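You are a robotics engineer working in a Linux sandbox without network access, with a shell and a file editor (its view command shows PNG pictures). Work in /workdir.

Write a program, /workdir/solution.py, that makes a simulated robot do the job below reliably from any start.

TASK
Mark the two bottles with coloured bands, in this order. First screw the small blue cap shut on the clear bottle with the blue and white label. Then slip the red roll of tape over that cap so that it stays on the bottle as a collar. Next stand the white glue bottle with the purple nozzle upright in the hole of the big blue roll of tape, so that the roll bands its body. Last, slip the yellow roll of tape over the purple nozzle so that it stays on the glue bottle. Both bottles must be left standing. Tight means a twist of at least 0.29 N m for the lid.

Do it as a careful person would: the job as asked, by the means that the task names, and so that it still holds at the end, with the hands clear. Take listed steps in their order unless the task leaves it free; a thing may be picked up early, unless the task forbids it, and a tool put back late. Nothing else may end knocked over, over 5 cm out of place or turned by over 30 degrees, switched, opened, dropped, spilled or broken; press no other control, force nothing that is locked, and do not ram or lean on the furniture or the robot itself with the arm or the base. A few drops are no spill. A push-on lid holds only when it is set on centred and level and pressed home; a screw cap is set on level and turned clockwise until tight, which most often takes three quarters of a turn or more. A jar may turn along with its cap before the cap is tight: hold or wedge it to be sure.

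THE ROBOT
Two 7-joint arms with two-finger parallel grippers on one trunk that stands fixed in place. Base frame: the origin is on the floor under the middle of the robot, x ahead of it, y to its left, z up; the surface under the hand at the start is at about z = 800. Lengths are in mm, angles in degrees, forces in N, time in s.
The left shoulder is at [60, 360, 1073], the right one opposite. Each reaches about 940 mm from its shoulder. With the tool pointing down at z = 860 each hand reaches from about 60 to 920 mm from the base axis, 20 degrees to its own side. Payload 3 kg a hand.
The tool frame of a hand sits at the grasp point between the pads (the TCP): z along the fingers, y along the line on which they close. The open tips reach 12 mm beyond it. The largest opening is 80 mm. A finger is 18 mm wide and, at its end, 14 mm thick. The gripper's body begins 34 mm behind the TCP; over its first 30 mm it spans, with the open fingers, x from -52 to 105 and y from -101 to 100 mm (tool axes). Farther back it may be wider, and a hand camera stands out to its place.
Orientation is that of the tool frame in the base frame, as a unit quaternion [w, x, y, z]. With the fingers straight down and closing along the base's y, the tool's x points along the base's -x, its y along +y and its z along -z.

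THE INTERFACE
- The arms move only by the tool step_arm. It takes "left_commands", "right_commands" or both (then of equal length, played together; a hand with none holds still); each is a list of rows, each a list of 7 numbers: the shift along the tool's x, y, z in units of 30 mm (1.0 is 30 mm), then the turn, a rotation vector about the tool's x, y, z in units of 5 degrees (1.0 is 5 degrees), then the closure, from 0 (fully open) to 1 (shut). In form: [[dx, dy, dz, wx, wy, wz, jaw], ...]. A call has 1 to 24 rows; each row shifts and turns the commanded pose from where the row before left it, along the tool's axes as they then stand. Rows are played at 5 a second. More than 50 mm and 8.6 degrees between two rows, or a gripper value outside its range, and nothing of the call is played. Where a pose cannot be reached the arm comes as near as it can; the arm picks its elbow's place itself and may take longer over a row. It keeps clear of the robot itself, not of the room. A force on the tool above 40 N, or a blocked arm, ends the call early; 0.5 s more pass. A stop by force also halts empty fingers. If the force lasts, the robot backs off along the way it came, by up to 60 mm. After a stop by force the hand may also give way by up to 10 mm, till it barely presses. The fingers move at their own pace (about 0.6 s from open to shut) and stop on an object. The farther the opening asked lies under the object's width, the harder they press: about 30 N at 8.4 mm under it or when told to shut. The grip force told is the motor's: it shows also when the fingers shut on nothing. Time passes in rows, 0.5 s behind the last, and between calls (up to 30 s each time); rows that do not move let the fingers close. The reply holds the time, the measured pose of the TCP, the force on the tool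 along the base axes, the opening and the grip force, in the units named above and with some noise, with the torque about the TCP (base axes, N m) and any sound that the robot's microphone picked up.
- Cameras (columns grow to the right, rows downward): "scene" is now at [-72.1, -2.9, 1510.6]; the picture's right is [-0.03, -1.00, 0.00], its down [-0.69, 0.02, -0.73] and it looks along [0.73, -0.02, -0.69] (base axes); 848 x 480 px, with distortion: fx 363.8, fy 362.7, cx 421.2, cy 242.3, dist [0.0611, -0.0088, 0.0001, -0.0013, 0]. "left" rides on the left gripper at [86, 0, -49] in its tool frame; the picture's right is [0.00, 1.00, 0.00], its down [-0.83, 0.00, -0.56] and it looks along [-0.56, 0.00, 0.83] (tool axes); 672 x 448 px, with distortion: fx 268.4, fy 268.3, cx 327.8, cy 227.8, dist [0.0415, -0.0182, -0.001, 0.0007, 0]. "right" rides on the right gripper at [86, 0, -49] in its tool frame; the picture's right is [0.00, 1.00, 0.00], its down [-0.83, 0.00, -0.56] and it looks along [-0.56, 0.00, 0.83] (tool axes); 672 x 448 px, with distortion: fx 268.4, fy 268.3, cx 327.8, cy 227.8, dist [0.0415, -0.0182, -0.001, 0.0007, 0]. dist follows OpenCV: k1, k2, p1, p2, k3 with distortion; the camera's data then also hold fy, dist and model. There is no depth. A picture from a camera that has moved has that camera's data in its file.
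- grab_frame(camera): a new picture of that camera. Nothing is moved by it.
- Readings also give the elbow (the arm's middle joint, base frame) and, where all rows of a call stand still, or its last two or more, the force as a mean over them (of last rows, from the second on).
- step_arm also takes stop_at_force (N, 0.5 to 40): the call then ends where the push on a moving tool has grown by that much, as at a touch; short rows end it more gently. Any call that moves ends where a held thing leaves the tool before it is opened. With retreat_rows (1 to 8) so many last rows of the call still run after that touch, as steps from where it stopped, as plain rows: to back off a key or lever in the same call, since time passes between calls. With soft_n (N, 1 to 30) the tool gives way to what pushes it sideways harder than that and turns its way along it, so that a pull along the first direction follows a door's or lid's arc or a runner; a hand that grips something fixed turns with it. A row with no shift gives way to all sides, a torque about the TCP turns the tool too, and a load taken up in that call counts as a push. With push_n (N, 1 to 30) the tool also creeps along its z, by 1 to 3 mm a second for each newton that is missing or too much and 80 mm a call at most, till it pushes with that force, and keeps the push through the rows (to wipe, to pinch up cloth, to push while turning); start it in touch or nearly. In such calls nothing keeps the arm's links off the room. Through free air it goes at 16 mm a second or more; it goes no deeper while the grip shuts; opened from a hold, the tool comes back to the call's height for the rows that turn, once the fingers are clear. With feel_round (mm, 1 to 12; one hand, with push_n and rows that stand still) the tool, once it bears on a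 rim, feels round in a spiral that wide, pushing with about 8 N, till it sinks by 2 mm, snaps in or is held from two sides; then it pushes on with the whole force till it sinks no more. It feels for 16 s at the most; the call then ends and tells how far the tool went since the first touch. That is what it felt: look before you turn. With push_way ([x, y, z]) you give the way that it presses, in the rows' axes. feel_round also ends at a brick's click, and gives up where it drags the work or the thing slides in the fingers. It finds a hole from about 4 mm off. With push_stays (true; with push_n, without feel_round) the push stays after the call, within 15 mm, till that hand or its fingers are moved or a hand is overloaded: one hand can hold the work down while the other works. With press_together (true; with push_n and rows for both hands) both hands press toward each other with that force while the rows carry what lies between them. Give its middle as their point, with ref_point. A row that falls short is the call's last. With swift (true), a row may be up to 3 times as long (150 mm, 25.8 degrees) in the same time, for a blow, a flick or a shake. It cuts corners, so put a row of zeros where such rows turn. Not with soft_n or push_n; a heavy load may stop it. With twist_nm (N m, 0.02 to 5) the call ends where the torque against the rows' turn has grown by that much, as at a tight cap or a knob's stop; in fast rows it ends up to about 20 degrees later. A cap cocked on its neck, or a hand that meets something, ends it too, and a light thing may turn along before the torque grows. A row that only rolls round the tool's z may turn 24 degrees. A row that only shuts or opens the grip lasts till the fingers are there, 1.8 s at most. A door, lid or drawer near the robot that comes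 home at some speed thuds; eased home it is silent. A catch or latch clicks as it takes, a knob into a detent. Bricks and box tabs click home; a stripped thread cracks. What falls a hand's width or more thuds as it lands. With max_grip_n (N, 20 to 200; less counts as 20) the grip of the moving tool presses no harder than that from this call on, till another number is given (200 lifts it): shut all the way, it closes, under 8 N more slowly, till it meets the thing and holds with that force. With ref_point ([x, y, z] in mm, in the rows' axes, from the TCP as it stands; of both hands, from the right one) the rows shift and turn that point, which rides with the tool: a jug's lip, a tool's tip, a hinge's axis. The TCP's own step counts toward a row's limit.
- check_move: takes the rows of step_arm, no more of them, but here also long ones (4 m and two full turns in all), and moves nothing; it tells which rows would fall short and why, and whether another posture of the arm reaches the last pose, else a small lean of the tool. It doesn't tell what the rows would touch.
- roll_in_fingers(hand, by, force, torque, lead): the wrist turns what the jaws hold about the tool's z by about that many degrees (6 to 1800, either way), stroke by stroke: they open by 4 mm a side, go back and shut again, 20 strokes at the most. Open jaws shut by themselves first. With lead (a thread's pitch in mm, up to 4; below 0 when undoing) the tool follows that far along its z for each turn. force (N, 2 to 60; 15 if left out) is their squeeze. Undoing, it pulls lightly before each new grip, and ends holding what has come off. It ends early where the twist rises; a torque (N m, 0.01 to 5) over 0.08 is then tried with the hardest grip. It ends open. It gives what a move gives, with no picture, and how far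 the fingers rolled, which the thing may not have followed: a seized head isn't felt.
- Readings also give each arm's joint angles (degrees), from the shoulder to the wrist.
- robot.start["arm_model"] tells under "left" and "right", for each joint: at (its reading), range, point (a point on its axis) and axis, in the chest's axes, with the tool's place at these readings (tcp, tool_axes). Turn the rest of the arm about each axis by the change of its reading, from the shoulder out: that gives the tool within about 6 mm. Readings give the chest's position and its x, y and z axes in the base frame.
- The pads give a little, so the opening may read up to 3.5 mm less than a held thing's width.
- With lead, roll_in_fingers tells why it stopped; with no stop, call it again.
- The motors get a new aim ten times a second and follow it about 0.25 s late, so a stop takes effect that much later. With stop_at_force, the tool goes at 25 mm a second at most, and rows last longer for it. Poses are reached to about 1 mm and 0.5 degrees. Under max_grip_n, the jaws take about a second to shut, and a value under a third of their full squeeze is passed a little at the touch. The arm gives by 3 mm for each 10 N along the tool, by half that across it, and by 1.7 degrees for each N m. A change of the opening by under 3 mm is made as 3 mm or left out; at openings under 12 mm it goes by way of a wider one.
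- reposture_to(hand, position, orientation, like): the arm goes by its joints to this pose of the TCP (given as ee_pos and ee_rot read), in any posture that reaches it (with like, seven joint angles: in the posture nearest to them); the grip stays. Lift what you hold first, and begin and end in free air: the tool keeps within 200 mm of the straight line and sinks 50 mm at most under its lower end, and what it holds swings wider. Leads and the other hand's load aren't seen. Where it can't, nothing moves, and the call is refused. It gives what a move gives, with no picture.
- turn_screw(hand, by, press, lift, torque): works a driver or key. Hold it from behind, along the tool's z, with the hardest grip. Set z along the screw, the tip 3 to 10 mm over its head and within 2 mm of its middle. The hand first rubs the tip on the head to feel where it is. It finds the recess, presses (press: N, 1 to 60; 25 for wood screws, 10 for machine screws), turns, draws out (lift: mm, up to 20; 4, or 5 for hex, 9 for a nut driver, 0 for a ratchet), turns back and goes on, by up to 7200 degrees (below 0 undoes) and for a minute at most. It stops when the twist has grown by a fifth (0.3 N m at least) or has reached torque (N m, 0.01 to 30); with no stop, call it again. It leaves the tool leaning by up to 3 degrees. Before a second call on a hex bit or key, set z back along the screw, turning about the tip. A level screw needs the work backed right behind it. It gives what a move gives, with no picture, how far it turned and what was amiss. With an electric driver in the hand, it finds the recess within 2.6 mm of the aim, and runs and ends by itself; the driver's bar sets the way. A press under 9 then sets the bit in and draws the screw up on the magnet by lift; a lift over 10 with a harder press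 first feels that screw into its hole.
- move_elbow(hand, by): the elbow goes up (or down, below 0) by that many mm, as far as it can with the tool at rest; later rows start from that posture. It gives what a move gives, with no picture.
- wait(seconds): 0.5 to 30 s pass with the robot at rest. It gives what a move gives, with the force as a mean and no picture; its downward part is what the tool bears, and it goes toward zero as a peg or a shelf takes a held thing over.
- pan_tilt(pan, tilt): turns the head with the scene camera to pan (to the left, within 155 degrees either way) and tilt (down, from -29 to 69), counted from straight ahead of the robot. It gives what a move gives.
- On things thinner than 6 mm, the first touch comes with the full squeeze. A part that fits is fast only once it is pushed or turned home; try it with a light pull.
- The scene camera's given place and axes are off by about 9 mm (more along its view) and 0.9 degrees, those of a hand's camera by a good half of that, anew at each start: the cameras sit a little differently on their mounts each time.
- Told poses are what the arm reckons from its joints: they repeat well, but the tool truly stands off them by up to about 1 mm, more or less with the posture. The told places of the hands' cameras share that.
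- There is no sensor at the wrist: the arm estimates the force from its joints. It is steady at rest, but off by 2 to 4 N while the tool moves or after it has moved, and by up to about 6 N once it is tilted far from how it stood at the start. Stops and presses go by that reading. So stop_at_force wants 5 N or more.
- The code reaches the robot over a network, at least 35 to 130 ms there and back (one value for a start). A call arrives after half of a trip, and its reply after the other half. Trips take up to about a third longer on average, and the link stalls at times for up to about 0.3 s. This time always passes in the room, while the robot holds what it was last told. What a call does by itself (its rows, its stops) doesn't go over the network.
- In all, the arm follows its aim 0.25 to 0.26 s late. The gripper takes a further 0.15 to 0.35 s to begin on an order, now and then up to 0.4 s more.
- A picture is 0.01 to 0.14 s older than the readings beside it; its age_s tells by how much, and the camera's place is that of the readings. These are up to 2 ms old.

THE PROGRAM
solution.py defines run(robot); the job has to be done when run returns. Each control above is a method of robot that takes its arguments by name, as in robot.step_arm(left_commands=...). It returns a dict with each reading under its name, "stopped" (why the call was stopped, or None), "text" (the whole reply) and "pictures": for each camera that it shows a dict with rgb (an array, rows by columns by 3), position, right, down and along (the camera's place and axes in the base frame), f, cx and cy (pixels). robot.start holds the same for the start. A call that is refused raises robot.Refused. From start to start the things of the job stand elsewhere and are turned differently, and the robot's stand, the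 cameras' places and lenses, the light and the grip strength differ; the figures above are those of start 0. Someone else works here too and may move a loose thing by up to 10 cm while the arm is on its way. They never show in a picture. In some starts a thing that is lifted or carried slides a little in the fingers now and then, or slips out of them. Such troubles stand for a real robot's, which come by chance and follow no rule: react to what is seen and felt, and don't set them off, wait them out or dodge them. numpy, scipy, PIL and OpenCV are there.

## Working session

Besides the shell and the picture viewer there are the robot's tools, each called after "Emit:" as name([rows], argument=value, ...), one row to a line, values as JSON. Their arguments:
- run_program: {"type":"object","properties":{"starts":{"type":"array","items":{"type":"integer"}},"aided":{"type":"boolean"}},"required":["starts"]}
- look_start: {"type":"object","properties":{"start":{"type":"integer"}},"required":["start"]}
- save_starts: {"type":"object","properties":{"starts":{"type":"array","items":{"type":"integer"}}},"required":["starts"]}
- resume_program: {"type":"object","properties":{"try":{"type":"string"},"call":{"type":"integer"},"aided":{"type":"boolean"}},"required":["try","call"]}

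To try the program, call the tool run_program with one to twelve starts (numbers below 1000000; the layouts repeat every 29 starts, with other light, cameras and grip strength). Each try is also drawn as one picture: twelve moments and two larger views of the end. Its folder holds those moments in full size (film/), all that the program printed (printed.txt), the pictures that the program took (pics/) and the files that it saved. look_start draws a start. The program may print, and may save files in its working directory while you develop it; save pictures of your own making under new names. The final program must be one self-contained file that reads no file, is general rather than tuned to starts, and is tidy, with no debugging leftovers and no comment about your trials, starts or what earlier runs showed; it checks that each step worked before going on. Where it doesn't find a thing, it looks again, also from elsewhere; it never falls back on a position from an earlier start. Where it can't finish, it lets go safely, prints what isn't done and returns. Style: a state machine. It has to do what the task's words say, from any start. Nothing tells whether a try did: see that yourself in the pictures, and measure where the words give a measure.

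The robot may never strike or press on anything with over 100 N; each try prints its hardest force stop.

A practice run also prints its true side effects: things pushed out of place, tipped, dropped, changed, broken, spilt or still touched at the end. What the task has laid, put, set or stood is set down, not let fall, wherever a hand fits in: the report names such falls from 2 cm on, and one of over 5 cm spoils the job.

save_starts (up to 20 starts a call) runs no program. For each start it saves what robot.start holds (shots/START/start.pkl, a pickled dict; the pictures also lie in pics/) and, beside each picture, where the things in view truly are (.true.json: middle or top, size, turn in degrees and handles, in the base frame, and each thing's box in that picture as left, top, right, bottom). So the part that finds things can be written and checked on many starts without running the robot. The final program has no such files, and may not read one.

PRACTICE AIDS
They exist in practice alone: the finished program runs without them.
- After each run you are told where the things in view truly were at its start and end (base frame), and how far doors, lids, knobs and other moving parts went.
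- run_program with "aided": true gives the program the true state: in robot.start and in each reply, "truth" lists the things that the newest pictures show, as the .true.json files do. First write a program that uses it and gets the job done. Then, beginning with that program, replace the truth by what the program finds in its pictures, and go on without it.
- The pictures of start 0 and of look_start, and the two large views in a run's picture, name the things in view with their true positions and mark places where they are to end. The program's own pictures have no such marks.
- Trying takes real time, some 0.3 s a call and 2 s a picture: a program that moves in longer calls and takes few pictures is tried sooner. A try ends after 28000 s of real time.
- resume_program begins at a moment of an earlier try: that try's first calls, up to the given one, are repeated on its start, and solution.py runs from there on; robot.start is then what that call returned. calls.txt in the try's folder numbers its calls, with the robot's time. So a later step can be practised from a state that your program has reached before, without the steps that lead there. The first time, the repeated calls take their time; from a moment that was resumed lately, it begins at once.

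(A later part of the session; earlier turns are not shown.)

```bash
cd /workdir && cat src/15_calib.py src/20_arm.py
```

```text
def support(group):
    return sum(s.worth ** 4 for s in group)


def agreeing(sightings, within):
    """The group of sightings, each from another picture, that agree best on a place."""
    sightings = sorted(sightings, key=lambda s: s.worth)
    groups = [list({id(s.view): s for s in sightings if apart(s.pose.foot, seed.pose.foot) < within}.values())
              for seed in sightings]
    return max((group for group in groups if len(group) > 1), key=support, default=[])


def recognise(views, rise, within):
    """The shapes that two or more pictures show at one place, with their sightings; of rivals, the plainer one."""
    found = {}
    for rivals in RIVALS:
        groups = {name: agreeing([s for view in views for s in view.search(name, *WORK_AREA, rise=rise)], within)
                  for name in rivals}
        name = max(groups, key=lambda rival: support(groups[rival]))
        if groups[name]:
            found[name] = groups[name]
        if name == "glue" and groups[name]:
            views = [view.without(groups[name][-1].pose.points(THINGS["glue"].points)) for view in views]
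    return found


def blobs(views, shape, near):
    """The spots in space, within 300 mm of a point, at which most pictures show a shape's colour."""
    ticks = np.arange(-300, 301, 6.0)
    cells = np.stack(np.meshgrid(near[0] + ticks, near[1] + ticks, TABLE + np.arange(3, 180, 6), indexing="ij"), -1)
    shown, coloured = 2.0, 0.0
    for view in views:
        uv = view.project(cells.reshape(len(ticks), -1, 3))
        shown += view.shows(uv)
        coloured += view.shows(uv) * sample(view.colour(shape.colour)[1], uv)
    score = gaussian_filter(((coloured / shown) ** 3).reshape(cells.shape[:3]), shape.face[1] / 10, mode="constant")
    for _ in range(14):
        spot = cells[np.unravel_index(np.argmax(score), score.shape)]
        score[np.linalg.norm(cells - spot, axis=3) < 45] = 0
        yield spot


def settle(views, name, pose, slacks):
    """Fits a shape to one picture after another, with less slack in each round; gives the last round's sightings."""
    for shift, tilt in slacks:
        group = []
        for view in views:
            seen = view.fit(name, pose, [shift, shift, shift, tilt, tilt])
            if seen and seen.worth > 0.3:
                pose = seen.pose
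                group.append(seen)
    return group


def pose_of(group):
    """The pose on which a group of sightings agree; a thing that is nearly level lies flat."""
    pose = Pose(np.median([s.pose.foot for s in group], axis=0), group[-1].pose.axes)
    return pose.squared(UP, SHAPES[group[-1].name].middle) if pose.tilt > 78 else pose


def locate(views, name, near):
    """The sightings of a thing that fell near a point, and may lie at any slant or on top of something."""
    def likelihood(group):
        """Where the pictures leave it open, a thing's top points away from where it fell."""
        if not group or group[-1].pose.tilt > 110:
            return 0
        pose = group[-1].pose
        return support(group) * (2 if pose.axes[:, 2] @ (pose.points(UP * shape.middle) - near) > 0 else 1)

    shape, trials = SHAPES[name], []
    slants = [turned(tilt * heading(yaw)) for tilt, count in ((0, 1), (30, 6), (60, 10), (90, 12))
              for yaw in np.arange(count) * 360 / count]
    for spot in blobs(views, shape, near):
        close = sorted((view for view in views if view.shows(view.project(spot[None]), 30)[0]),
                       key=lambda view: np.linalg.norm(view.picture["position"] - spot))
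        guesses = (Pose(spot - shape.middle * axes[:, 2], axes) for axes in slants)
        trials += [(settle(close[:3], name, guess, [(5, 12)]), close) for guess in guesses]
    trials.sort(key=lambda trial: -likelihood(trial[0]))
    groups = (settle(close, name, group[-1].pose, [(2, 4), (0.5, 1), (0.1, 0.1)]) for group, close in trials[:8] if group)
    return max((group for group in groups if sum(s.worth > 0.85 for s in group) > 1), key=likelihood, default=[])


def calibrate(views):
    """Works out how a camera sits on its mount from its views of things that stood still."""
    def misses(x):
        parts = [x[:3] / 6, x[3:6] / 0.6]
        for group, (px, py, pz) in zip(groups, x[6:].reshape(-1, 3)):
            parts.append([pz / 0.5])
            for s in group:
                uv = s.view.project(s.own + [px, py, TABLE + pz], x[:6])
                parts.append(np.sum((uv - s.found) * s.normals, 1) * 4 / np.sqrt(len(uv)))
        return np.concatenate(parts)

    mount = np.zeros(6)
    for rise, within in ((7, 30), (1.5, 6)):
        groups = [[s for s in group if s.worth > 0.7] for group in recognise(views, rise, within).values()]
        groups = [group for group in groups if len(group) > 1]
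        places = [[*np.median([s.pose.foot[:2] for s in group], axis=0), 0] for group in groups]
        guess = np.r_[mount, np.ravel(places)]
        mount = least_squares(misses, guess, loss="soft_l1", f_scale=0.3, x_scale="jac").x[:6]
        for view in views:
            view.mount = mount
    return mount


# ---------------------------------------------------------------------------------- moving

def box_points(xs, ys, zs, gap=22.0):
    """Points on the faces of a box."""
    ticks = [np.linspace(a, b, int(np.ceil((b - a) / gap)) + 1) for a, b in (xs, ys, zs)]
    return np.array([p for p in itertools.product(*ticks) if any(v in (t[0], t[-1]) for v, t in zip(p, ticks))])


def finger_points(opening, side):
    """Corners of one finger in the tool frame, from its tip on."""
    layers = ((11, 0, 14), (-9, 0, 15), (-24, 10, 25), (-35, 10, 25))
    return np.array([[x, side * (opening / 2 + y), z] for z, *ys in layers for y in ys for x in (-9, 9)], float)


def balls(points, radius):
    points = np.array(points, float)
    return np.c_[points, np.full(len(points), radius)]


# The gripper's body, the box on it, its camera and the last link, as balls in the tool frame.
HAND_BALLS = np.vstack([
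    balls(box_points((-19, 19), (-98, 98), (-108, -38)), 4),
    balls(box_points((-50, -28), (-15, 15), (-80, -49)), 2),
    balls([(x, y, z) for x, z in ((105, -69), (94, -53), (75, -64), (87, -80), (55, -84)) for y in (-14, 0, 14)], 3),
    balls([(0, 0, z) for z in (-150, -185, -220, -255)], 46),
    balls([(x, y, -135) for x, y in ((0, -75), (0, 75), (-18, -45), (18, -45), (-18, 45), (18, 45))], 22),
])
CAMERA = np.array([86.0, 0.0, -49.0])
FINGER_BALLS = 2 * len(finger_points(0, 1))


class Setback(Exception):
    """A step did not go as planned; the state machine looks again and tries anew."""
    weight = 1


class Impasse(Setback):
    """A setback that a new look is not likely to mend."""
    weight = 3


@dataclass(frozen=True)
class Stance:
    """A pose of a hand whose fingers close level: its TCP, the way its camera faces, and its lean."""
    position: np.ndarray
    yaw: float
    lean: float = 0.0

    @property
    def axes(self):
        return tool_axes(self.yaw, self.lean)

    def shifted(self, shift):
        return replace(self, position=self.position + shift)

    def at_height(self, z):
        return replace(self, position=at_height(self.position, z))

    def sighting(self, point, rise):
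        """The stance, that much above a point, from which the camera sees it past the fingers."""
        camera = self.axes @ CAMERA
        ahead = (rise + camera[2]) * np.tan(np.radians(np.clip(38, self.lean + 11, self.lean + 20)))
        return replace(self, position=at_height(point - camera - ahead * heading(self.yaw), point[2] + rise))


def between(start, goals, pace, turn):
    """The stances along straight lines through the goals, at most pace mm and turn degrees apart."""
    stances = []
    for goal in goals:
        shift, yaw, lean = goal.position - start.position, goal.yaw - start.yaw, goal.lean - start.lean
        count = int(np.ceil(max(np.linalg.norm(shift) / pace, np.hypot(yaw, lean) / turn, 1e-6)))
        stances += [Stance(start.position + share * shift, start.yaw + share * yaw, start.lean + share * lean)
                    for share in np.arange(1, count + 1) / count]
        start = goal
    return stances


class Link:
    """The robot's controls, keeping the newest readings."""

    def __init__(self, robot):
        self.robot, self.readings = robot, robot.start

    def call(self, control, **arguments):
        try:
            self.readings = getattr(self.robot, control)(**arguments)
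        except self.robot.Refused as refusal:
            raise Setback(f"{control} was refused: {refusal}") from None
        return self.readings

    def picture(self, camera):
        return self.robot.grab_frame(camera=camera)["pictures"][camera]


class Model:
    """Forward and inverse kinematics of one arm, for many postures at once."""

    def __init__(self, start, hand):
        told = start["arm_model"][hand]
        origin, chest = np.array(start["chest position"]), np.array(start["chest axes"])
        self.side = 1 if hand == "left" else -1
        self.rest, self.limits = np.array(told["at"]), np.array(told["range"])
        self.points = np.array(told["point"]) @ chest + origin
        self.axes = np.array([unit(a) for a in np.array(told["axis"]) @ chest])
        self.tcp, self.tool = np.array(told["tcp"]) @ chest + origin, (np.array(told["tool_axes"]) @ chest).T
        self.shoulder = self.points[0]

    def forward(self, q):
        """TCP, tool axes, and a point on each joint's axis with that axis."""
        frame, shift = np.tile(np.eye(3), (len(q), 1, 1)), np.zeros((len(q), 3))
        points, axes = [], []
        for point, axis, angle in zip(self.points, self.axes, np.radians(q - self.rest).T):
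            points.append(frame @ point + shift)
            axes.append(frame @ axis)
            cross = np.cross(np.eye(3), axis)
            angle = angle[:, None, None]
            frame = frame @ (np.eye(3) + np.sin(angle) * cross + (1 - np.cos(angle)) * (cross @ cross))
            shift = points[-1] - frame @ point
        return frame @ self.tcp + shift, frame @ self.tool, np.stack(points, 1), np.stack(axes, 1)

    def inverse(self, stances):
        """Elbow-up postures for the stances, and the room (degrees) each leaves to a limit or a stretched arm."""
        position, axes = np.array([s.position for s in stances]), np.array([s.axes for s in stances])
        inward = [-self.side * bearing(self.shoulder, s.position) for s in stances]
        q = np.array([[i - 4, 30, 5, 95, 0, 60, i + self.side * s.yaw] for i, s in zip(inward, stances)])
        for _ in range(30):
            tcp, tool, points, joints = self.forward(q)
            miss = np.c_[(position - tcp) / 300, Rotation.from_matrix(axes @ tool.transpose(0, 2, 1)).as_rotvec()]
            slope = np.concatenate([np.cross(joints, tcp[:, None] - points) / 300, joints], 2)
            damped = slope.transpose(0, 2, 1) @ slope + 1e-3 * np.eye(6)
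            step = np.degrees(slope @ np.linalg.solve(damped, miss[..., None]))[..., 0]
            q += step * np.minimum(1, 15 / (np.abs(step).max(1) + 1e-9))[:, None]
        room = np.minimum(np.minimum(q - self.limits[:, 0], self.limits[:, 1] - q).min(1) - 7, q[:, 3] - 44)
        return q, np.where(np.abs(miss).max(1) < 0.003, room, -99)

    def body(self, q, opening):
        """Balls (x, y, z, radius) that cover the arm; the fingers' come first."""
        tcp, tool, points, joints = self.forward(q)
        own = np.vstack([balls(finger_points(opening, -1), 1), balls(finger_points(opening, 1), 1), HAND_BALLS])
        hand = np.einsum("nij,kj->nki", tool, own[:, :3]) + tcp[:, None]
        elbow, wrist = points[:, 3], points[:, 4]
        back = joints[:, 4] * np.sign(np.sum(joints[:, 4] * (elbow - wrist), 1))[:, None]
        bulge = -self.side * joints[:, 5]
        links = [(wrist, 62), (wrist + 70 * bulge, 64), (wrist + 70 * back + 70 * bulge, 55),
                 (wrist + 140 * back + 50 * bulge, 58), (wrist + 215 * back + 15 * bulge, 64), (wrist + 290 * back, 66),
                 (elbow + 50 * joints[:, 3], 70), (elbow - 50 * joints[:, 3], 70), (points[:, 2], 70)]
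        centres = np.concatenate([hand, np.stack([c for c, _ in links], 1)], 1)
        radii = np.r_[own[:, 3], [r for _, r in links]]
        return np.concatenate([centres, np.broadcast_to(radii[None, :, None], (*centres.shape[:2], 1))], 2)


class Arm:
    """One arm with its gripper and its camera."""

    def __init__(self, link, hand):
        self.link, self.hand = link, hand
        self.model = Model(link.readings, hand)
        self.side = self.model.side
        self.jaw = float(np.clip(1 - self.opening / 80, 0, 1))
        self.mount = np.zeros(6)
        self.load = None
        self.yaws = self.side * np.arange(-210.0, 106, 15)
        self.home = Stance(np.array([450.0, self.side * 420, 1200]), 0)

    def read(self, name):
        return np.array(self.link.readings[f"{self.hand}_{name}"], float)

    @property
    def position(self):
        return self.read("ee_pos")

    @property
    def axes(self):
        return Rotation.from_quat(np.roll(self.read("ee_rot"), -1)).as_matrix()

    @property
    def stance(self):
        _, across, along = self.axes.T
        middle = self.yaws.mean()
        yaw = (np.degrees(np.arctan2(-across[0], across[1])) - middle + 180) % 360 - 180 + middle
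        return Stance(self.position, yaw, np.degrees(np.arctan2(along @ heading(yaw), -along[2])))

    @property
    def joints(self):
        return self.read("joint angles")

    @property
    def opening(self):
        return float(self.read("gripper_width"))

    @property
    def holding(self):
        """Whether the fingers still have their load where they took it."""
        return self.load is not None and self.opening > THINGS[self.load.name].width - 6

    def twist(self, about):
        """The torque on the tool about the upright line through a point, in N m."""
        return self.read("ft_torque")[2] + np.cross(self.position - about, self.read("force"))[2] / 1000

    def play(self, rows, **options):
        """Plays rows of shift (mm) and turn (degrees) in the tool's axes; gives why it stopped early, if it did."""
        rows = [[*map(float, np.r_[row[:3] / 30, row[3:] / 5]), self.jaw] for row in np.array(rows, float)]
        for first in range(0, len(rows), 24):
            reply = self.link.call("step_arm", **{f"{self.hand}_commands": rows[first:first + 24]}, **options)
            if reply["stopped"]:
                return reply["stopped"]
        return None

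    def follow(self, goals, pace=35.0, turn=8.0, **options):
        """Moves through the goal stances and comes to rest; gives why it stopped early, if it did."""
        poses = [(self.position, self.axes)] + [(s.position, s.axes) for s in between(self.stance, goals, pace, turn)]
        rows = [np.r_[(p1 - p0) @ a0, turn_of(a0.T @ a1)] for (p0, a0), (p1, a1) in zip(poses, poses[1:])]
        return self.play(rows + [np.zeros(6)], **options)

    def go(self, *goals, **options):
        """Like follow, for moves that must arrive."""
        stopped = self.follow(goals, **options)
        off = np.linalg.norm(self.position - goals[-1].position), np.linalg.norm(turn_of(goals[-1].axes.T @ self.axes))
        if stopped or off[0] > 8 or off[1] > 3:
            raise Setback(f"the {self.hand} hand did not arrive: {stopped or 'it fell short'}")

    def lower(self, goal):
        """Goes down till the load rests, and tells whether it does.

        The force reading jumps now and then, so a stop counts as a touch only when it comes twice at one height.
        """
        height = np.inf
        while self.follow([goal], pace=2.5, stop_at_force=5.5):
            if not self.holding:
                raise Setback(f"the {THINGS[self.load.name].label} has slipped")
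            if height - self.position[2] < 2:
                return True
            height = self.position[2]
        return False

    def trim(self, goal):
        """Takes out what is left of the error after a move."""
        for _ in range(2):
            if np.linalg.norm(self.position - goal.position) > 0.45:
                self.go(goal)

    def gate(self, goal):
        """A stance high above the bench and well within reach, from which a goal is approached."""
        shoulder = self.model.shoulder
        out = min(apart(shoulder, goal.position), 650)
        return replace(goal, position=at_height(shoulder + out * heading(bearing(shoulder, goal.position)), TABLE + 330))

    def reposture(self, goal):
        """Goes by the joints to a stance high above the bench, in the posture that the model expects."""
        like = self.model.inverse([goal])[0][0]
        quaternion = np.roll(Rotation.from_matrix(goal.axes).as_quat(), 1)
        self.link.call("reposture_to", hand=self.hand, position=goal.position.tolist(),
                       orientation=quaternion.tolist(), like=like.tolist())

    def set_jaws(self, opening):
        self.jaw = float(np.clip(1 - opening / 80, 0, 1))
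        self.play([np.zeros(6)] * 3)

    def look(self):
        view = View(self.link.picture(self.hand), self.mount)
        for side in (-1, 1):
            corners = finger_points(self.opening, side) @ self.axes.T + self.position
            view = view.without(corners[:8]).without(corners[4:])
        return view
```

```bash
cd /workdir && cat src/30_bench.py src/40_plan.py
```

```text
# ---------------------------------------------------------------------------------- planning

@dataclass(frozen=True)
class Thing:
    label: str
    solids: tuple           # stacked cylinders (radius, bottom, top) that cover it
    width: float            # between the pads
    grip: float             # the height of the TCP over its foot
    mark: float             # the height of what the camera aims at

    @property
    def radius(self):
        return self.solids[0][0]

    @property
    def height(self):
        return self.solids[-1][2]

    @property
    def opening(self):
        return min(self.width + 26, 80)

    @property
    def tall(self):
        return self.height > 50

    @property
    def lift(self):
        """How high it is carried, so that the fingers don't drag it over if it slips down."""
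        return self.height - self.grip + 20

    @property
    def points(self):
        return np.vstack([circle(r, z)[::5] for r, *ends in self.solids for z in np.linspace(*ends, 3)])


THINGS = {
    "cap": Thing("blue cap", ((14, 0, 16),), 28, 16, 16),
    "bottle": Thing("clear bottle", ((28, 0, 108), (22, 108, 120), (14.5, 120, 153)), 28, 151, 135),
    "red": Thing("red roll", ((31, 0, 19),), 62, 16, 19),
    "yellow": Thing("yellow roll", ((31, 0, 19),), 62, 16, 19),
    "big": Thing("big blue roll", ((56, 0, 25),), 18, 22, 25),
    "glue": Thing("glue bottle", ((34, 0, 105), (24, 105, 120), (15, 120, 152), (13, 152, 175)), 30, 147, 150),
}
CLEAR = TABLE + 235         # a TCP at this height is above all things
CLUTTER_TOP = TABLE + 60
LEANS = (0, -15, 15, -30, 30, -45, 45)


class Bench:
    """Where the things are, and where the bench is bare."""
    CELL = 5.0
    CORNER = np.array([400.0, -800.0])

    def __init__(self):
        self.poses = {}
        self.other_arm = None
        self.edge = 0.0
        self.free = np.full((160, 320), 99.0, np.float32)

    def chart(self, views):
        """Works out, for each spot, how far the nearest clutter or edge is."""
        cells = np.indices(self.free.shape).transpose(1, 2, 0) * self.CELL + self.CORNER
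        points = np.dstack([cells, np.full(self.free.shape, TABLE)])
        shown, bare = np.zeros(self.free.shape), np.zeros(self.free.shape)
        for view in views:
            for name in self.poses:
                view = view.without(self.poses[name].points(THINGS[name].points * 1.1))
            uv = view.project(points)
            rgb = sample(view.rgb, uv)
            rays = view.picture["position"] - points
            steep = (rays[..., 2] / np.linalg.norm(rays, axis=2)) ** 4
            shown += steep * view.shows(uv)
            bare += steep * view.shows(uv) * (rgb.min(2) > 0.42) * (rgb.min(2) > 0.8 * rgb.max(2))
        taken = cv2.morphologyEx(np.uint8(bare < 0.4 * shown), cv2.MORPH_OPEN, np.ones((2, 2), np.uint8))
        self.free = cv2.distanceTransform(1 - taken, cv2.DIST_L2, 5) * self.CELL
        self.edge = self.CORNER[0] + self.CELL * np.median(np.argmax(self.free > 15, axis=0))

    def bare(self, points):
        """The width of the bare bench round points."""
        return sample(self.free, ((points[..., :2] - self.CORNER) / self.CELL)[..., ::-1])

    def clutter_gap(self, cover):
        """How far balls stay from the clutter; what lies before the bench's edge is no clutter."""
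        gap = np.maximum(self.bare(cover), cover[..., 2] - CLUTTER_TOP) - cover[..., 3]
        return np.where(cover[..., 0] > self.edge + 30, gap, 99)

    def gap(self, cover, names):
        """How far balls stay from the things named."""
        gap = np.full(cover.shape[:-1], 99.0)
        for name in names:
            pose = self.poses[name]
            own = (cover[..., :3] - pose.foot) @ pose.axes
            level = np.hypot(own[..., 0], own[..., 1])
            for radius, bottom, top in THINGS[name].solids:
                out, over = level - radius, np.maximum(bottom - own[..., 2], own[..., 2] - top)
                apart_by = np.hypot(np.maximum(out, 0), np.maximum(over, 0)) + np.minimum(np.maximum(out, over), 0)
                gap = np.minimum(gap, apart_by - cover[..., 3])
        return gap

    def supposing(self, other_arm=None, **poses):
        """The bench as it would be with things elsewhere, or with the other arm over it."""
        bench = copy(self)
        bench.poses, bench.other_arm = {**self.poses, **poses}, other_arm
        return bench

    def spots(self, name, around, within):
        """Free spots for a thing on the bare bench, the nearest to a point first."""
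        ticks = np.arange(-within, within + 1, 20.0)
        shifts = [(x, y, 0) for x in ticks for y in ticks if np.hypot(x, y) <= within]
        points, radius = at_height(around, TABLE) + shifts, THINGS[name].radius
        gap = self.gap(balls(points + 10 * UP, radius), set(self.poses) - {name})
        roomy = (self.bare(points) > radius + 18) & (gap > 30)
        return sorted(points[roomy], key=lambda point: apart(point, around))

    def rate(self, arm, stances, opening, near=(), load=None, margin=5):
        """A rating for each stance, -inf where it can't be taken; the hand may come close to the things in near."""
        ratings = np.full(len(stances), -np.inf)
        q, room = arm.model.inverse(stances)
        reached = np.flatnonzero(room > margin - 5)
        if not len(reached):
            return ratings
        cover = arm.model.body(q[reached], opening)
        near = set(near) - {load and load.name}
        others = set(self.poses) - near - {load and load.name}
        gap, clutter = self.gap(cover, others).min(1), self.clutter_gap(cover).min(1)
        if load:
            own = load.pose.points(THINGS[load.name].points)
            held = np.array([balls(own @ stances[i].axes.T + stances[i].position, 0) for i in reached])
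            gap = np.minimum(gap, self.gap(held, others).min(1))
            clutter = np.minimum(clutter, self.clutter_gap(held).min(1))
            clutter[held[..., 0].mean(1) < self.edge] = 0
        if self.other_arm is not None:
            other = self.other_arm
            spans = [(cdist(own[:, :3], other[:, :3]) - own[:, 3:] - other[:, 3]).min() for own in cover]
            gap = np.minimum(gap, np.array(spans) - 5)
        height = cover[..., 2] - cover[..., 3] - TABLE
        possible = (gap > margin) & (height[:, :FINGER_BALLS].min(1) > 0.5) & (height[:, FINGER_BALLS:].min(1) > 4) \
            & (self.gap(cover[:, FINGER_BALLS:], near).min(1) > margin - 4)
        rating = 1.5 * np.minimum(gap, 30) + 2 * np.clip(clutter, 0, 10) + 0.8 * np.minimum(room[reached], 15)
        ratings[reached[possible]] = rating[possible]
        return ratings

    def rate_yaws(self, arm, point, lean, opening, visit, near=(), load=None):
        """The stances at a point with their ratings; visit gives the stances that have to go with one."""
        sites = [Stance(point, yaw, lean) for yaw in arm.yaws]
        ratings = self.rate(arm, [s for site in sites for s in visit(site)], opening, near, load)
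        strain = np.abs(arm.yaws - bearing(arm.model.shoulder, point) + arm.side * 30)
        return sites, ratings.reshape(len(sites), -1).min(1) - 0.03 * strain

    def route(self, arm, goal, heights):
        """Stances that lead up, across and down to a goal, as low and as straight as is safe."""
        start = arm.stance
        middle = (start.position + goal.position) / 2
        aside = np.cross(UP, heading(bearing(start.position, goal.position)))
        inward = heading(bearing(middle, arm.model.shoulder))
        best, best_rating = None, -np.inf
        for height in heights:
            first, last = (s.at_height(max(height, s.position[2])) for s in (start, goal))
            for shift in (0 * aside, 70 * aside, -70 * aside, 140 * aside, -140 * aside, 100 * inward, 200 * inward):
                spot = at_height(middle + shift, max(first.position[2], last.position[2]))
                across = [replace(first, position=spot), replace(last, position=spot), last] if shift.any() else [last]
                rating = self.rate(arm, between(first, across, 25, 15), arm.opening, load=arm.load, margin=0).min()
                rating = min(rating, 65) - 0.04 * np.linalg.norm(shift) - 0.15 * (height - heights[0])
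                if rating > best_rating:
                    best, best_rating = [first, *across, goal], rating
                if best_rating >= 62:
                    return best
        if best is None:
            raise Setback(f"there is no free way for the {arm.hand} hand")
        return best


@dataclass(frozen=True)
class Step:
    """One thing to be put on a base or, as an errand, on a spot of the bench."""
    thing: str
    base: str = None
    seat: float = 0.0       # the height of the thing's foot over the bench when it is in place
    rim: float = 4.0        # the height at which its foot can first touch the base
    rise: float = 0.0       # how far over the base's mark the TCP is for aiming
    play: float = 4.0       # how far off the middle it still goes on
    aside: float = 0.0      # how far to the side it is held for aiming, where it would hide the base
    spot: tuple = None


STEPS = (Step("cap", "bottle", 138.5, 148, 75, 0.7), Step("red", "bottle", 121, 152, 85, 2.8),
         Step("glue", "big", 0, 28, 168, 2.0, 112), Step("yellow", "glue", 121, 175, 80, 3.0))


@dataclass
class Load:
    """A held thing, in the tool frame: where it is, and where the camera saw it at that time."""
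    name: str
    pose: Pose
    yaw: float              # of the hand when it took the thing
    seen: Pose = None

    @property
    def lean(self):
        """The lean of the hand that holds the thing upright."""
        x, _, z = self.pose.axes[:, 2]
        return float(np.degrees(np.arctan2(-x, -z)))


@dataclass(frozen=True)
class Tightening:
    """One hand holds the bottle; the other turns the cap in strokes of an arc, each from the same stance."""
    holder: Arm
    hold: Stance
    turner: Arm
    site: Stance
    arc: float


class Planner(Bench):
    """Chooses hands and stances for the steps of the job."""
    HOLD = 93               # the height at which the bottle's body is held from the side

    def __init__(self, arms):
        super().__init__()
        self.arms = arms
        self.failures = Counter()       # how often each kind of grasp has led to a setback

    def mark(self, name):
        return self.poses[name].points(UP * THINGS[name].mark)

    def grip_point(self, name):
        return self.poses[name].points(UP * THINGS[name].grip)

    def seat(self, step):
        return at_height(self.poses[step.base].foot if step.base else step.spot, TABLE + step.seat)

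    def best_views(self, arm, name, stances, like):
        """Up to three unlike stances from which the camera sees a thing, the one most like a given stance first."""
        cameras = np.array([s.position + s.axes @ CAMERA for s in stances])
        lines = np.linspace(cameras, self.mark(name), 12, axis=1)
        others = set(self.poses) - {name, arm.load and arm.load.name}
        blocked = self.gap(np.dstack([lines, np.full(lines.shape[:2], 12)]), others).min(1) < 0
        unlike = [np.hypot(s.yaw - like.yaw, s.lean - like.lean) + apart(s.position, arm.position) / 15 for s in stances]
        ratings = self.rate(arm, stances, 80, load=arm.load) - 30 * blocked - 0.7 * np.array(unlike)
        best = []
        while len(best) < 3 and ratings.max() > -np.inf:
            best.append(stances[np.argmax(ratings)])
            ratings[np.linalg.norm(cameras - cameras[np.argmax(ratings)], axis=1) < 70] = -np.inf
        return best

    def viewpoints(self, arm, name, like):
        """Stances above all things from which an empty hand sees one."""
        mark = self.mark(name)
        rise = max(CLEAR - mark[2], 100)
        stances = [Stance(mark, yaw, lean).sighting(mark, rise) for yaw in arm.yaws for lean in LEANS]
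        return self.best_views(arm, name, stances, like)

    def aiming_points(self, arm, step, site):
        """Stances from which a hand with a load sees its base."""
        stances = [replace(site, yaw=yaw).sighting(self.mark(step.base), step.rise).shifted(aside * heading(yaw + 90))
                   for yaw in arm.yaws for aside in {-step.aside, step.aside}]
        return self.best_views(arm, step.base, stances, site)

    def load_at(self, site, name):
        """The load that a hand has when it shuts on a thing at a site."""
        pose = self.poses[name].squared(site.axes[:, 1], THINGS[name].grip)
        return Load(name, pose.within(site.position, site.axes), site.yaw)

    def fallen(self, name):
        return THINGS[name].tall and not self.poses[name].standing

    def pick_stance(self, arm, name, lean):
        """The best stance with that lean for picking a thing up across its length, and its rating."""
        def visit(site):
            look = site.sighting(self.mark(name), 75)
            halfway = replace(site, position=(look.position + site.position) / 2 + 15 * UP)
            return [site, site.shifted(30 * UP), site.at_height(CLEAR), halfway, look, arm.gate(site)]

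        sites, ratings = self.rate_yaws(arm, self.grip_point(name), lean, THINGS[name].opening, visit, [name])
        _, askew, upward = np.array([self.poses[name].axes[:, 2] @ site.axes for site in sites]).T
        ratings[(np.abs(askew) > 0.14) | (upward > 0.1)] = -np.inf
        return sites[np.argmax(ratings)], ratings.max()

    def righting(self, arm, site, load):
        """The stances by which a fallen bottle, taken at a site, is turned upright about its foot, and their rating.

        The foot sinks as the bottle rises, so that its rim stays near the bench and it can't sag in the fingers.
        """
        def way(end):
            yaws, leans = np.interp(shares, (0.3, 1), (site.yaw, end.yaw)), site.lean + shares * (end.lean - site.lean)
            return [Stance(foot - tool_axes(yaw, lean) @ load.pose.foot, yaw, lean)
                    for foot, yaw, lean in zip(feet, yaws, leans)]

        pose, shares = load.pose.carried(site.position, site.axes), np.arange(2, 13) / 12
        risen = 1 - np.sin(np.radians(pose.tilt) * (1 - shares)) / np.sin(np.radians(pose.tilt))
        feet = pose.foot - np.outer(risen, 0.75 * min(pose.foot[2] - TABLE, 35) * UP)
        ends, ratings = self.rate_yaws(arm, pose.foot, load.lean, THINGS[load.name].width, way, [load.name])
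        ratings -= 0.1 * np.abs(arm.yaws - site.yaw)
        return way(ends[np.argmax(ratings)]), ratings.max()

    def place_stance(self, arm, step, load):
        """The best stance for putting a held thing in place, and its rating; the bottle is to face as it did."""
        def carrying(seat):
            return seat.shifted(-seat.axes @ load.pose.foot)

        def visit(seat):
            site = carrying(seat)
            aiming = [site.sighting(self.mark(step.base), step.rise)] if step.base and not step.aside else []
            return [site.shifted(4 * UP), site.shifted(45 * UP), site.at_height(CLEAR), *aiming]

        near = [step.base] if step.base else []
        seats, ratings = self.rate_yaws(arm, self.seat(step), load.lean, THINGS[step.thing].opening, visit, near, load)
        ratings -= (2 if step.thing == "bottle" else 0.02) * np.abs(arm.yaws - load.yaw)
        return carrying(seats[np.argmax(ratings)]), ratings.max()

    def transfer(self, step):
        """The arm and the stance for picking a thing up so that it can also be put in place, or None."""
        best, best_rating = None, -np.inf
        for arm, lean in itertools.product(self.arms, LEANS):
            site, rating = self.pick_stance(arm, step.thing, lean)
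            if rating > -np.inf:
                load = self.load_at(site, step.thing)
                rating += self.place_stance(arm, step, load)[1]
                rating += self.righting(arm, site, load)[1] if self.fallen(step.thing) else 0
                rating -= 0.6 * abs(lean) + 8 * self.failures[step.thing, arm.hand, lean] ** 2
                if rating > best_rating:
                    best, best_rating = (arm, site), rating
        return best

    def errand(self, name, helps):
        """A step that brings a thing to a spot between the arms where the test helps is passed, or None."""
        foot, tried = self.poses[name].foot, []
        spots = self.spots(name, (self.edge + 100, 0), 260)
        spots.sort(key=lambda s: max(apart(s, arm.model.shoulder) for arm in self.arms) + 0.3 * apart(s, foot))
        for spot in spots:
            if len(tried) < 40 and all(apart(spot, other) > 25 for other in tried + [foot]):
                tried.append(spot)
                step = Step(name, spot=tuple(spot))
                if helps(self.supposing(**{name: Pose.upright(spot)})) and self.transfer(step):
                    return step
        return None

    def way_back(self, name, home):
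        """A step that brings a thing back to where it stood, or close by; or None."""
        steps = (Step(name, spot=tuple(spot)) for spot in [home, *self.spots(name, home, 20)])
        return next((step for step in steps if self.transfer(step)), None)

    def way_up(self, name):
        """A step that stands a fallen bottle on a free spot nearby; or None."""
        steps = (Step(name, spot=tuple(spot)) for spot in self.spots(name, self.poses[name].foot, 160)[:40:4])
        return next((step for step in steps if self.transfer(step)), None)

    def way_down(self, arm):
        """A step that sets the held thing down where it came from or on a free spot; or None."""
        name = arm.load.name
        spots = self.spots(name, self.poses[name].foot, 60)[:5] + self.spots(name, arm.position, 200)[::4]
        steps = (Step(name, spot=tuple(spot)) for spot in spots)
        return next((step for step in steps if self.place_stance(arm, step, arm.load)[1] > 20), None)

    @staticmethod
    def way_in(hold):
        """The stances by which a hand comes down beside the bottle and closes in on its axis from the side."""
        before = hold.shifted(-70 * heading(hold.yaw) + 20 * UP)
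        return [before.at_height(CLEAR + 45), before, hold.shifted(-5 * heading(hold.yaw))]

    def best_stroke(self, arm):
        """The rating, the first stance and the arc of the best clockwise stroke on the cap."""
        strokes = []
        for lean in (0, 15, 30):
            sites = [Stance(self.grip_point("bottle"), yaw, lean) for yaw in np.sort(arm.yaws)[::-1]]
            ratings = self.rate(arm, sites, 44, ["bottle"])
            for i, site in enumerate(sites):
                lowest = np.minimum.accumulate(ratings[i:i + 7])
                strokes += [(lowest[n] + 6 * n - 0.4 * lean, site, 15 * n) for n in range(3, len(lowest))]
        return max(strokes, key=lambda stroke: stroke[0])

    def tightening(self):
        """The best way for the two hands to turn the cap tight, or None."""
        best, best_rating = None, 100
        for holder, turner in (self.arms, self.arms[::-1]):
            holds, ratings = self.rate_yaws(holder, self.poses["bottle"].points(UP * self.HOLD), 75, 80,
                                            lambda s: [*self.way_in(s), holder.gate(s)], ["bottle"])
            ratings -= [8 * self.failures["hold", holder.hand, hold.yaw] ** 2 for hold in holds]
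            for i in np.argsort(-ratings)[:min(3, np.isfinite(ratings).sum())]:
                body = holder.model.body(holder.model.inverse(self.way_in(holds[i])[-1:])[0], 56)[0]
                rating, site, arc = self.supposing(body).best_stroke(turner)
                if rating + ratings[i] > best_rating:
                    best, best_rating = Tightening(holder, holds[i], turner, site, arc), rating + ratings[i]
        return best
```

```bash
cd /workdir && cat src/50_job.py
```

```text
# ---------------------------------------------------------------------------------- the job

# Two rounds of looks over the bench (x, y, z, yaw, lean), for the left hand; the right one mirrors them.
ROUNDS = (((600, 330, 1130, 0, -15), (730, 340, 1130, 0, 5), (690, 470, 1050, -65, -10), (770, 260, 1040, -150, 0),
           (700, 90, 1040, -60, 0), (720, 110, 1130, -15, 0), (700, 130, 1040, 70, 0)),
          ((560, 560, 1120, 20, 25), (740, 540, 1090, -110, 10), (800, 380, 1160, -150, -15), (740, 340, 1120, 25, 10),
           (720, 200, 1130, -100, 10), (680, 20, 1110, -130, 0), (620, 60, 1120, 10, 0)))
# The shapes by which each thing can be known.
GUISES = {"cap": ("cap",), "bottle": ("collared", "capped", "neck"), "red": ("red", "collared"),
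          "big": ("big",), "glue": ("banded", "glue"), "yellow": ("yellow", "banded")}
TIGHT = 0.29                # N m
MOST_SETBACKS = 12
MOST_STATES = 150
State = Enum("State", "SURVEY FETCH PLACE VERIFY HOLD TURN RECOVER GIVE_UP DONE")


class Job:
    """The state machine: each state is a method that gives the next state, or raises a Setback."""

    def __init__(self, robot):
        self.link = Link(robot)
        self.arms = [Arm(self.link, hand) for hand in HANDS]
        self.bench = Planner(self.arms)
        self.placed = set()
        self.tight = False
        self.errand = None
        self.tightening = None
        self.bottle_home = None
        self.grasp = None
        self.survey_due = False
        self.setbacks = 0

    def run(self):
        history = [State.SURVEY]
        while history[-1] not in (State.GIVE_UP, State.DONE) and len(history) < MOST_STATES:
            state = history[-1]
            try:
                if history[-7:] == [state] * 7:
                    raise Setback("no headway is made")
                history.append(getattr(self, state.name.lower())())
            except Setback as setback:
                print(f"{state.name}: {setback}")
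                self.bench.failures[self.grasp] += 1
                self.setbacks += setback.weight
                history.append(State.RECOVER if self.setbacks <= MOST_SETBACKS + 3 else State.GIVE_UP)
        if history[-1] is not State.DONE:
            self.give_up()

    @property
    def step(self):
        return self.errand or next(step for step in STEPS if step.thing not in self.placed)

    def next_state(self):
        self.errand = self.grasp = None
        if self.setbacks > MOST_SETBACKS:
            return State.GIVE_UP
        if self.survey_due:
            return State.SURVEY
        for name in filter(self.bench.fallen, self.bench.poses):
            self.errand = self.bench.way_up(name)
            if self.errand is None:
                raise Impasse(f"no hand can stand the {THINGS[name].label} up")
            return State.FETCH
        if "cap" in self.placed and not self.tight:
            return State.HOLD
        if self.tight and self.bottle_home and apart(self.bench.poses["bottle"].foot, self.bottle_home) > 35:
            self.errand = self.bench.way_back("bottle", self.bottle_home)
        if self.tight and not self.errand:
            self.bottle_home = None
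        return State.FETCH if self.errand or len(self.placed) < len(STEPS) else State.DONE

    # The states.

    def survey(self):
        """Looks over the bench, twice where a thing is missing: where the things are, and which steps stand done."""
        views = []
        for looks in ROUNDS:
            for arm in self.arms:
                views += self.look_round(arm, looks)
            missing = self.take_stock(self.make_out(views))
            if not missing:
                self.bench.chart(views)
                self.survey_due = False
                return self.next_state()
        raise Impasse(f"the {THINGS[missing].label} is not to be seen")

    def fetch(self):
        """Picks up the step's thing; where no hand can do the whole step, the thing is handed on over the bench."""
        step, bench = self.step, self.bench
        name, thing = step.thing, THINGS[step.thing]
        plan = bench.transfer(step)
        if plan is None:
            self.errand = bench.errand(name, lambda there: there.transfer(step)) if step.base else None
            if self.errand is None:
                raise Impasse(f"no hand can bring the {thing.label} to its place")
            return State.FETCH
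        arm, site = plan
        self.grasp = name, arm.hand, site.lean
        self.use(arm)
        self.enter(arm, site, thing.opening)
        if not self.aim(arm, name, bench.viewpoints(arm, name, site)):
            return State.FETCH
        if not self.glance(arm, name, site.sighting(bench.mark(name), 75)):
            return State.FETCH
        pose = bench.poses[name]
        site = replace(site, position=bench.grip_point(name))
        over = site.at_height(pose.points(thing.points)[:, 2].max() + 20)
        arm.go(site.at_height(max(over.position[2], arm.position[2] - 20)), over, pace=25)
        if not self.shows(arm.look(), name, pose):
            return State.FETCH
        arm.go(site, pace=5, stop_at_force=8)
        arm.trim(site)
        self.take(arm, name, pose.squared(site.axes[:, 1], thing.grip))
        if bench.fallen(name):
            arm.go(*bench.righting(arm, site, arm.load)[0], pace=10, turn=5)
        return State.PLACE

    def place(self):
        """Carries the held thing to its place, lowers it till it is home, and lets go."""
        arm, step, bench = self.arm, self.step, self.bench
        site, rating = bench.place_stance(arm, step, arm.load)
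        if rating == -np.inf:
            raise Setback(f"the place for the {THINGS[step.thing].label} is out of reach")
        if step.base:
            if not self.aim(arm, step.base, bench.aiming_points(arm, step, site)):
                return State.PLACE
            site = replace(site, position=bench.seat(step) - site.axes @ arm.load.pose.foot)
            over = site.shifted((step.rim - step.seat + 4) * UP)
            height = max(arm.position[2], over.position[2])
            arm.go(arm.stance.at_height(height), site.at_height(height), over, pace=15)
            if not self.still_in_line(arm, step.base):
                return State.PLACE
            self.feel_home(arm, step, site)
        else:
            self.travel(arm, site.shifted(THINGS[step.thing].lift * UP))
            if not arm.lower(site.shifted(-10 * UP)):
                raise Setback(f"the {THINGS[step.thing].label} did not meet the bench")
        arm.load = None
        bench.poses[step.thing] = Pose.upright(bench.seat(step), TABLE + step.seat)
        if step is STEPS[0]:
            self.start_thread(arm)
        arm.set_jaws(THINGS[step.thing].opening)
        arm.go(arm.stance.shifted(45 * UP), site.shifted(45 * UP), pace=15)
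        return State.VERIFY

    def verify(self):
        """Looks whether the thing sits where it belongs."""
        arm, step, bench = self.arm, self.step, self.bench
        expected = bench.poses[step.thing]
        for stance in bench.viewpoints(arm, step.thing, arm.stance):
            self.travel(arm, stance)
            seen = arm.look().fit(self.shape(step.thing), expected, [5, 5, 3, 3, 3])
            if seen and seen.worth > 0.45 and np.linalg.norm(seen.pose.foot - expected.foot) < 12:
                break
        else:
            raise Setback(f"the {THINGS[step.thing].label} is not in its place")
        if step.base == "big" and not self.aim(arm, "big", bench.viewpoints(arm, "big", arm.stance)):
            raise Setback("the big blue roll is not round the glue bottle")
        if step.base:
            self.placed.add(step.thing)
            self.survey_due = len(self.placed) == len(STEPS)
        if "cap" in self.placed:
            bench.poses.pop("cap", None)
        return self.next_state()

    def hold(self):
        """Takes the bottle's body in one hand; a bottle that both hands can't get at is first brought nearer."""
        bench = self.bench
        self.tightening = bench.tightening()
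        if self.tightening is None:
            self.bottle_home = home = self.bottle_home or tuple(bench.poses["bottle"].foot)
            self.errand = bench.errand("bottle", lambda there: there.tightening() and there.way_back("bottle", home))
            if self.errand is None:
                raise Impasse("the two hands cannot both get at the bottle")
            return State.FETCH
        holder, hold = self.tightening.holder, self.tightening.hold
        self.grasp = "hold", holder.hand, hold.yaw
        self.use(holder)
        high, before, _ = bench.way_in(hold)
        self.enter(holder, high, 80)
        self.travel(holder, high)
        if not self.glance(holder, "bottle", before):
            raise Setback("the clear bottle is not before the fingers")
        hold = bench.way_in(replace(hold, position=bench.poses["bottle"].points(UP * bench.HOLD)))[-1]
        holder.go(hold, pace=8, stop_at_force=8)
        holder.trim(hold)
        self.grip(holder, 56, "clear bottle")
        bench.other_arm = holder.model.body(holder.joints[None], 56)[0]
        return State.TURN

    def turn(self):
        """Turns the cap on the held bottle stroke by stroke; once it binds, a stroke in small steps makes it tight."""
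        bench, turner, site = self.bench, self.tightening.turner, self.tightening.site
        self.enter(turner, site, 46)
        self.aim(turner, "bottle", bench.viewpoints(turner, "bottle", site))
        site = replace(site, position=bench.grip_point("bottle"))
        self.travel(turner, site.shifted(30 * UP))
        turner.go(site, pace=5, stop_at_force=8)
        binds = False
        for _ in range(int(450 / self.tightening.arc) + 3):
            turner.trim(site)
            twist = self.stroke(site, [4] * 6 if binds else [self.tightening.arc])
            self.tight, binds = binds and twist > TIGHT + 0.06, twist > 0.2
            turner.go(site)
            if self.tight:
                self.clear_hands()
                return self.next_state()
        raise Setback("the cap does not get tight")

    def recover(self):
        """Frees the hands for a new survey; a thing that is still held is first set down on the bench."""
        first, self.survey_due = not self.survey_due, True
        self.link.call("wait", seconds=1.0)
        if first and self.arm.holding:
            self.errand = self.bench.way_down(self.arm)
            if self.errand:
                return State.PLACE
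        self.clear_hands()
        return self.next_state()

    def give_up(self):
        try:
            self.clear_hands()
        except Setback as setback:
            print(f"GIVE_UP: {setback}")
        left = [f"putting the {THINGS[s.thing].label} in its place" for s in STEPS if s.thing not in self.placed]
        left += [] if self.tight else ["turning the cap tight"]
        print("Not done: " + ", ".join(left or ["the last look at the finished work"]))

    # Looking.

    def shape(self, name):
        return name if name != "bottle" else "capped" if "cap" in self.placed else "neck"

    def look_round(self, arm, looks):
        """Pictures from a round of stances; the first round also tells how the camera sits on its mount."""
        self.use(arm)
        views = []
        for x, y, z, yaw, lean in looks:
            arm.go(Stance(np.array([x, arm.side * y, z], float), arm.side * yaw, lean))
            views.append(arm.look())
        if not arm.mount.any():
            arm.mount = calibrate(views)
        return views

    def make_out(self, views):
        """The poses of the shapes that the pictures show; what no longer stands plainly is looked for at any slant."""
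        found = recognise(views, 0.01, 8)
        for name, pose in self.bench.poses.items():
            if name in ("big", "cap") or sum(support(found.get(shape, [])) for shape in GUISES[name]) > 1.8:
                continue
            group = locate(views, self.shape(name), at_height(pose.foot, TABLE))
            if group:
                found = {shape: found[shape] for shape in found if shape not in GUISES[name]}
                found[self.shape(name)] = group
        return {shape: pose_of(group) for shape, group in found.items()}

    def take_stock(self, found):
        """Notes the things' places and the steps done from the shapes found, or else gives a thing that is missing."""
        placed = {name for name, shape in (("cap", "capped"), ("cap", "collared"), ("red", "collared"),
                                           ("yellow", "banded")) if shape in found}
        poses = {}
        for name in (name for name in THINGS if name not in placed):
            poses[name] = next((found[shape] for shape in GUISES[name] if shape in found), None)
            if poses[name] is None:
                return name
        if apart(poses["glue"].foot, poses["big"].foot) < 15 and poses["glue"].standing:
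            placed.add("glue")
        for step in STEPS[1::2]:
            if step.thing in placed:
                poses[step.thing] = Pose.upright(poses[step.base].foot, TABLE + step.seat)
        self.bench.poses, self.placed = poses, placed
        self.tight = self.tight and "cap" in placed
        return None

    def find(self, view, name, within=130, least=0.5):
        """The best sighting of a thing near where it was, or None."""
        poses, shape = self.bench.poses, self.shape(name)
        known = poses[name]
        if name == "big" and not (self.arm.load and self.arm.load.name == "glue"):
            view = view.without(poses["glue"].points(THINGS["glue"].points))
        there = view.fit(shape, known, [20, 20, 0.01, 0.01, 0.01] if known.standing else [2, 2, 2, 1, 1])
        found = [there] if there and there.worth > least else []
        if known.standing:
            found += view.search(shape, known.foot, (within, within), known.foot[2], 0.01)
        return max(found, key=lambda s: s.worth - 0.2 * (apart(s.pose.foot, known.foot) > 15), default=None)

    def put(self, name, pose):
        """Notes where a thing is; what is on it has gone along."""
        poses = self.bench.poses
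        shift, poses[name] = pose.foot - poses[name].foot, pose
        for step in STEPS:
            if step.base == name and step.thing in self.placed and step.thing in poses:
                self.put(step.thing, replace(poses[step.thing], foot=poses[step.thing].foot + shift))

    def aim(self, arm, name, stances):
        """Looks for a thing from one stance after another; tells whether all is still as the plan has it.

        That the thing has gone elsewhere is believed only when two looks agree on it.
        """
        places = [self.bench.poses[name].foot]
        for stance in stances:
            self.travel(arm, stance)
            view = arm.look()
            if arm.load and not self.check_load(arm, view, name):
                return False
            seen = self.find(self.past_load(arm, view), name)
            if seen and any(apart(seen.pose.foot, place) < 15 for place in places):
                self.put(name, seen.pose)
                return apart(seen.pose.foot, places[0]) < 8
            places += [seen.pose.foot] if seen else []
        raise Setback(f"the {THINGS[name].label} is not in sight")

    def glance(self, arm, name, stance):
        """Takes a close look at a thing to better its place; tells whether it is still there."""
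        self.travel(arm, stance)
        seen = self.find(arm.look(), name, 0, 0.35)
        if seen is None or apart(seen.pose.foot, self.bench.poses[name].foot) > 10:
            return False
        self.put(name, seen.pose)
        return True

    def still_in_line(self, arm, base):
        """Whether the held thing has not slid, and the base, which it mostly hides, does not show elsewhere."""
        view = arm.look()
        if not self.check_load(arm, view, base):
            return False
        seen = self.find(self.past_load(arm, view), base)
        return seen is None or seen.worth < 0.7 or apart(seen.pose.foot, self.bench.poses[base].foot) < 8

    @staticmethod
    def past_load(arm, view):
        if arm.load is None:
            return view
        return view.without(arm.load.seen.carried(arm.position, arm.axes).points(THINGS[arm.load.name].points))

    def shows(self, view, name, pose, within=4):
        seen = view.fit(self.shape(name), pose, [5, 5, 0.01, 0.01, 0.01])
        return seen is not None and seen.quality > 0.4 and apart(seen.pose.foot, pose.foot) < within

    def held_pose(self, arm, view, name, guess):
        """Where the camera sees a thing between the fingers, in the tool frame; the guess where it can't tell."""
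        frame = arm.position, arm.axes
        pose = guess.carried(*frame)
        fits = [view.fit(self.shape(name), pose.nudged(np.array([0, 0, -drop, 0, 0])), [2, 3, 8, 0.3, 3], 12)
                for drop in (0, 5, 10)]
        best = max((s for s in fits if s and s.quality > 0.45), default=None,
                   key=lambda s: s.quality - 0.015 * np.linalg.norm(s.pose.foot - pose.foot))
        return best.pose.within(*frame) if best else guess

    def check_load(self, arm, view, base):
        """Whether the held thing sits as it did; where it has slid, its new place in the fingers is noted."""
        load, behind = arm.load, SHAPES[self.shape(base)]
        thing = THINGS[load.name]
        if behind.colour == SHAPES[load.name].colour:
            view = view.without(self.bench.poses[base].points(behind.points))
        if not arm.holding:
            raise Setback(f"the {thing.label} has slipped")
        seen = self.held_pose(arm, view, load.name, load.seen)
        slid = np.linalg.norm(seen.points(UP * thing.grip) - load.seen.points(UP * thing.grip))
        if slid < 2.2 and np.linalg.norm(turn_of(load.seen.axes.T @ seen.axes)) < 4:
            return True
        load.pose, load.seen = load.pose.within(load.seen.foot, load.seen.axes).carried(seen.foot, seen.axes), seen
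        return False

    # Getting about.

    def withdraw(self, arm):
        """Takes an empty hand out from among the things, the way it came in."""
        stance = arm.stance
        if stance.position[2] > TABLE + 290:
            return
        if stance.lean > 60 and stance.position[2] < TABLE + self.bench.HOLD + 10:
            stance = stance.shifted(-65 * heading(stance.yaw) + 20 * UP)
        high = stance.at_height(max(stance.position[2], CLEAR + 45 * (stance.lean > 60)))
        stopped = arm.follow([stance, high, arm.gate(stance)], pace=22)
        if stopped:
            raise Setback(f"the {arm.hand} hand cannot get clear: {stopped}")

    def park(self, arm):
        if np.linalg.norm(arm.position - arm.home.position) > 20:
            self.withdraw(arm)
            arm.reposture(arm.home)
        arm.jaw = 0.0

    def enter(self, arm, goal, opening):
        """Brings an empty hand high over the bench, in the posture and with the opening for a goal."""
        self.withdraw(arm)
        arm.reposture(arm.gate(goal))
        arm.jaw = 1 - opening / 80

    def travel(self, arm, goal):
        """Moves a hand to a stance by a free way; with a load, it goes gently and keeps low."""
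        if arm.load is None:
            arm.go(*self.bench.route(arm, goal, (TABLE + 200, CLEAR, CLEAR + 70)), pace=30)
        else:
            heights = goal.position[2] + np.array([0, 25, 60, 185])
            arm.go(*self.bench.route(arm, goal, heights), pace=14 if THINGS[arm.load.name].tall else 22, turn=6)

    def use(self, arm):
        """Makes an arm the one at work; the other gets out of its way."""
        self.arm = arm
        for other in self.arms:
            if other is not arm:
                self.park(other)

    def clear_hands(self):
        """Opens and parks both hands, one that is round the bottle last; a held thing is lowered till it rests."""
        for arm in sorted(self.arms, key=lambda arm: arm.stance.lean):
            if arm.jaw == 1 and arm.opening > 3:
                if arm.load:
                    lowest = min(TABLE + THINGS[arm.load.name].grip - 3, arm.position[2])
                    arm.follow([arm.stance.at_height(lowest)], pace=2.5, stop_at_force=5)
                arm.set_jaws(max(arm.opening + 24, 54))
            if arm.load:
                self.bench.poses[arm.load.name], arm.load = Pose.upright(arm.position), None
            self.park(arm)
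        self.bench.other_arm = None

    # Handling.

    @staticmethod
    def grip(arm, width, what):
        arm.set_jaws(0)
        if abs(arm.opening - width + 1.5) > 4:
            raise Setback(f"the {what} is not in the fingers")

    def take(self, arm, name, pose):
        """Shuts the fingers on a thing, and sees how far that shifts it sideways."""
        thing = THINGS[name]
        before = self.held_pose(arm, arm.look(), name, pose.within(arm.position, arm.axes))
        before = before.carried(arm.position, arm.axes)
        self.grip(arm, thing.width, thing.label)
        pose, before = (p.within(arm.position, arm.axes) for p in (pose, before))
        seen = self.held_pose(arm, arm.look(), name, before)
        shift = seen.points(UP * thing.grip) - before.points(UP * thing.grip)
        pose.foot[1] += shift[1]
        before.foot[1] += shift[1]
        arm.load = Load(name, pose, arm.stance.yaw, seen if np.hypot(shift[0], shift[2]) < 2 else before)

    def feel_home(self, arm, step, site):
        """Lowers the held thing; where it lands on the rim, tries the likeliest spot that is left."""
        label, depth = THINGS[step.thing].label, step.rim - step.seat
        ticks = np.arange(-24, 25) / 4
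        grid = np.stack(np.meshgrid(ticks, ticks, indexing="ij"), -1)
        chance = np.exp(-np.hypot(grid[..., 0] / 1.2, grid[..., 1] / 0.7))
        disc = np.float64(np.hypot(*grid[20:29, 20:29].T) <= 1)
        level = step.play * turned(UP * site.yaw)[:, :2]
        for _ in range(int(20 / step.play)):
            best = np.unravel_index(np.argmax(cv2.filter2D(chance, -1, disc)), chance.shape)
            aim = site.shifted(level @ grid[best])
            arm.go(aim.at_height(max(arm.position[2], site.position[2] + depth) + 3), pace=4)
            if not arm.lower(aim.shifted(-10 * UP)):
                raise Setback(f"the {label} meets nothing")
            if arm.position[2] - site.position[2] < min(0.55 * depth, 12):
                return
            tried = (arm.position - site.position) @ level / step.play ** 2
            chance[np.linalg.norm(grid - tried, axis=2) < 1] *= 0.15
        arm.go(arm.stance.at_height(site.position[2] + depth + 10), pace=4)
        raise Setback(f"the {label} does not go home")

    def start_thread(self, arm):
        """Turns the cap on by one stroke, pressing lightly."""
        site = arm.stance
        stroke = between(site, [replace(site, yaw=site.yaw - 90)], 1, 7.5)
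        ratings = self.bench.rate(arm, stroke, 52, ["bottle", "cap"])
        free = np.isfinite(np.minimum.accumulate(ratings)).sum()
        if free:
            arm.follow([stroke[free - 1]], turn=5, push_n=8, push_way=(-UP @ site.axes).tolist(), twist_nm=0.25)

    def stroke(self, site, angles):
        """Turns the cap by one angle after another, or till the pads slide; gives the greatest twist felt."""
        holder, turner = self.tightening.holder, self.tightening.turner

        def twist():
            self.link.call("wait", seconds=0.6)
            return (turner.twist(site.position) - holder.twist(site.position)) / 2

        self.grip(turner, 28, "blue cap")
        twists = []
        for angle in angles:
            turner.go(replace(turner.stance, yaw=turner.stance.yaw - angle).shifted(-angle / 70 * UP), turn=4)
            twists.append(twist())
        turner.set_jaws(44)
        return max(twists) - twist()


def run(robot):
    Job(robot).run()
```

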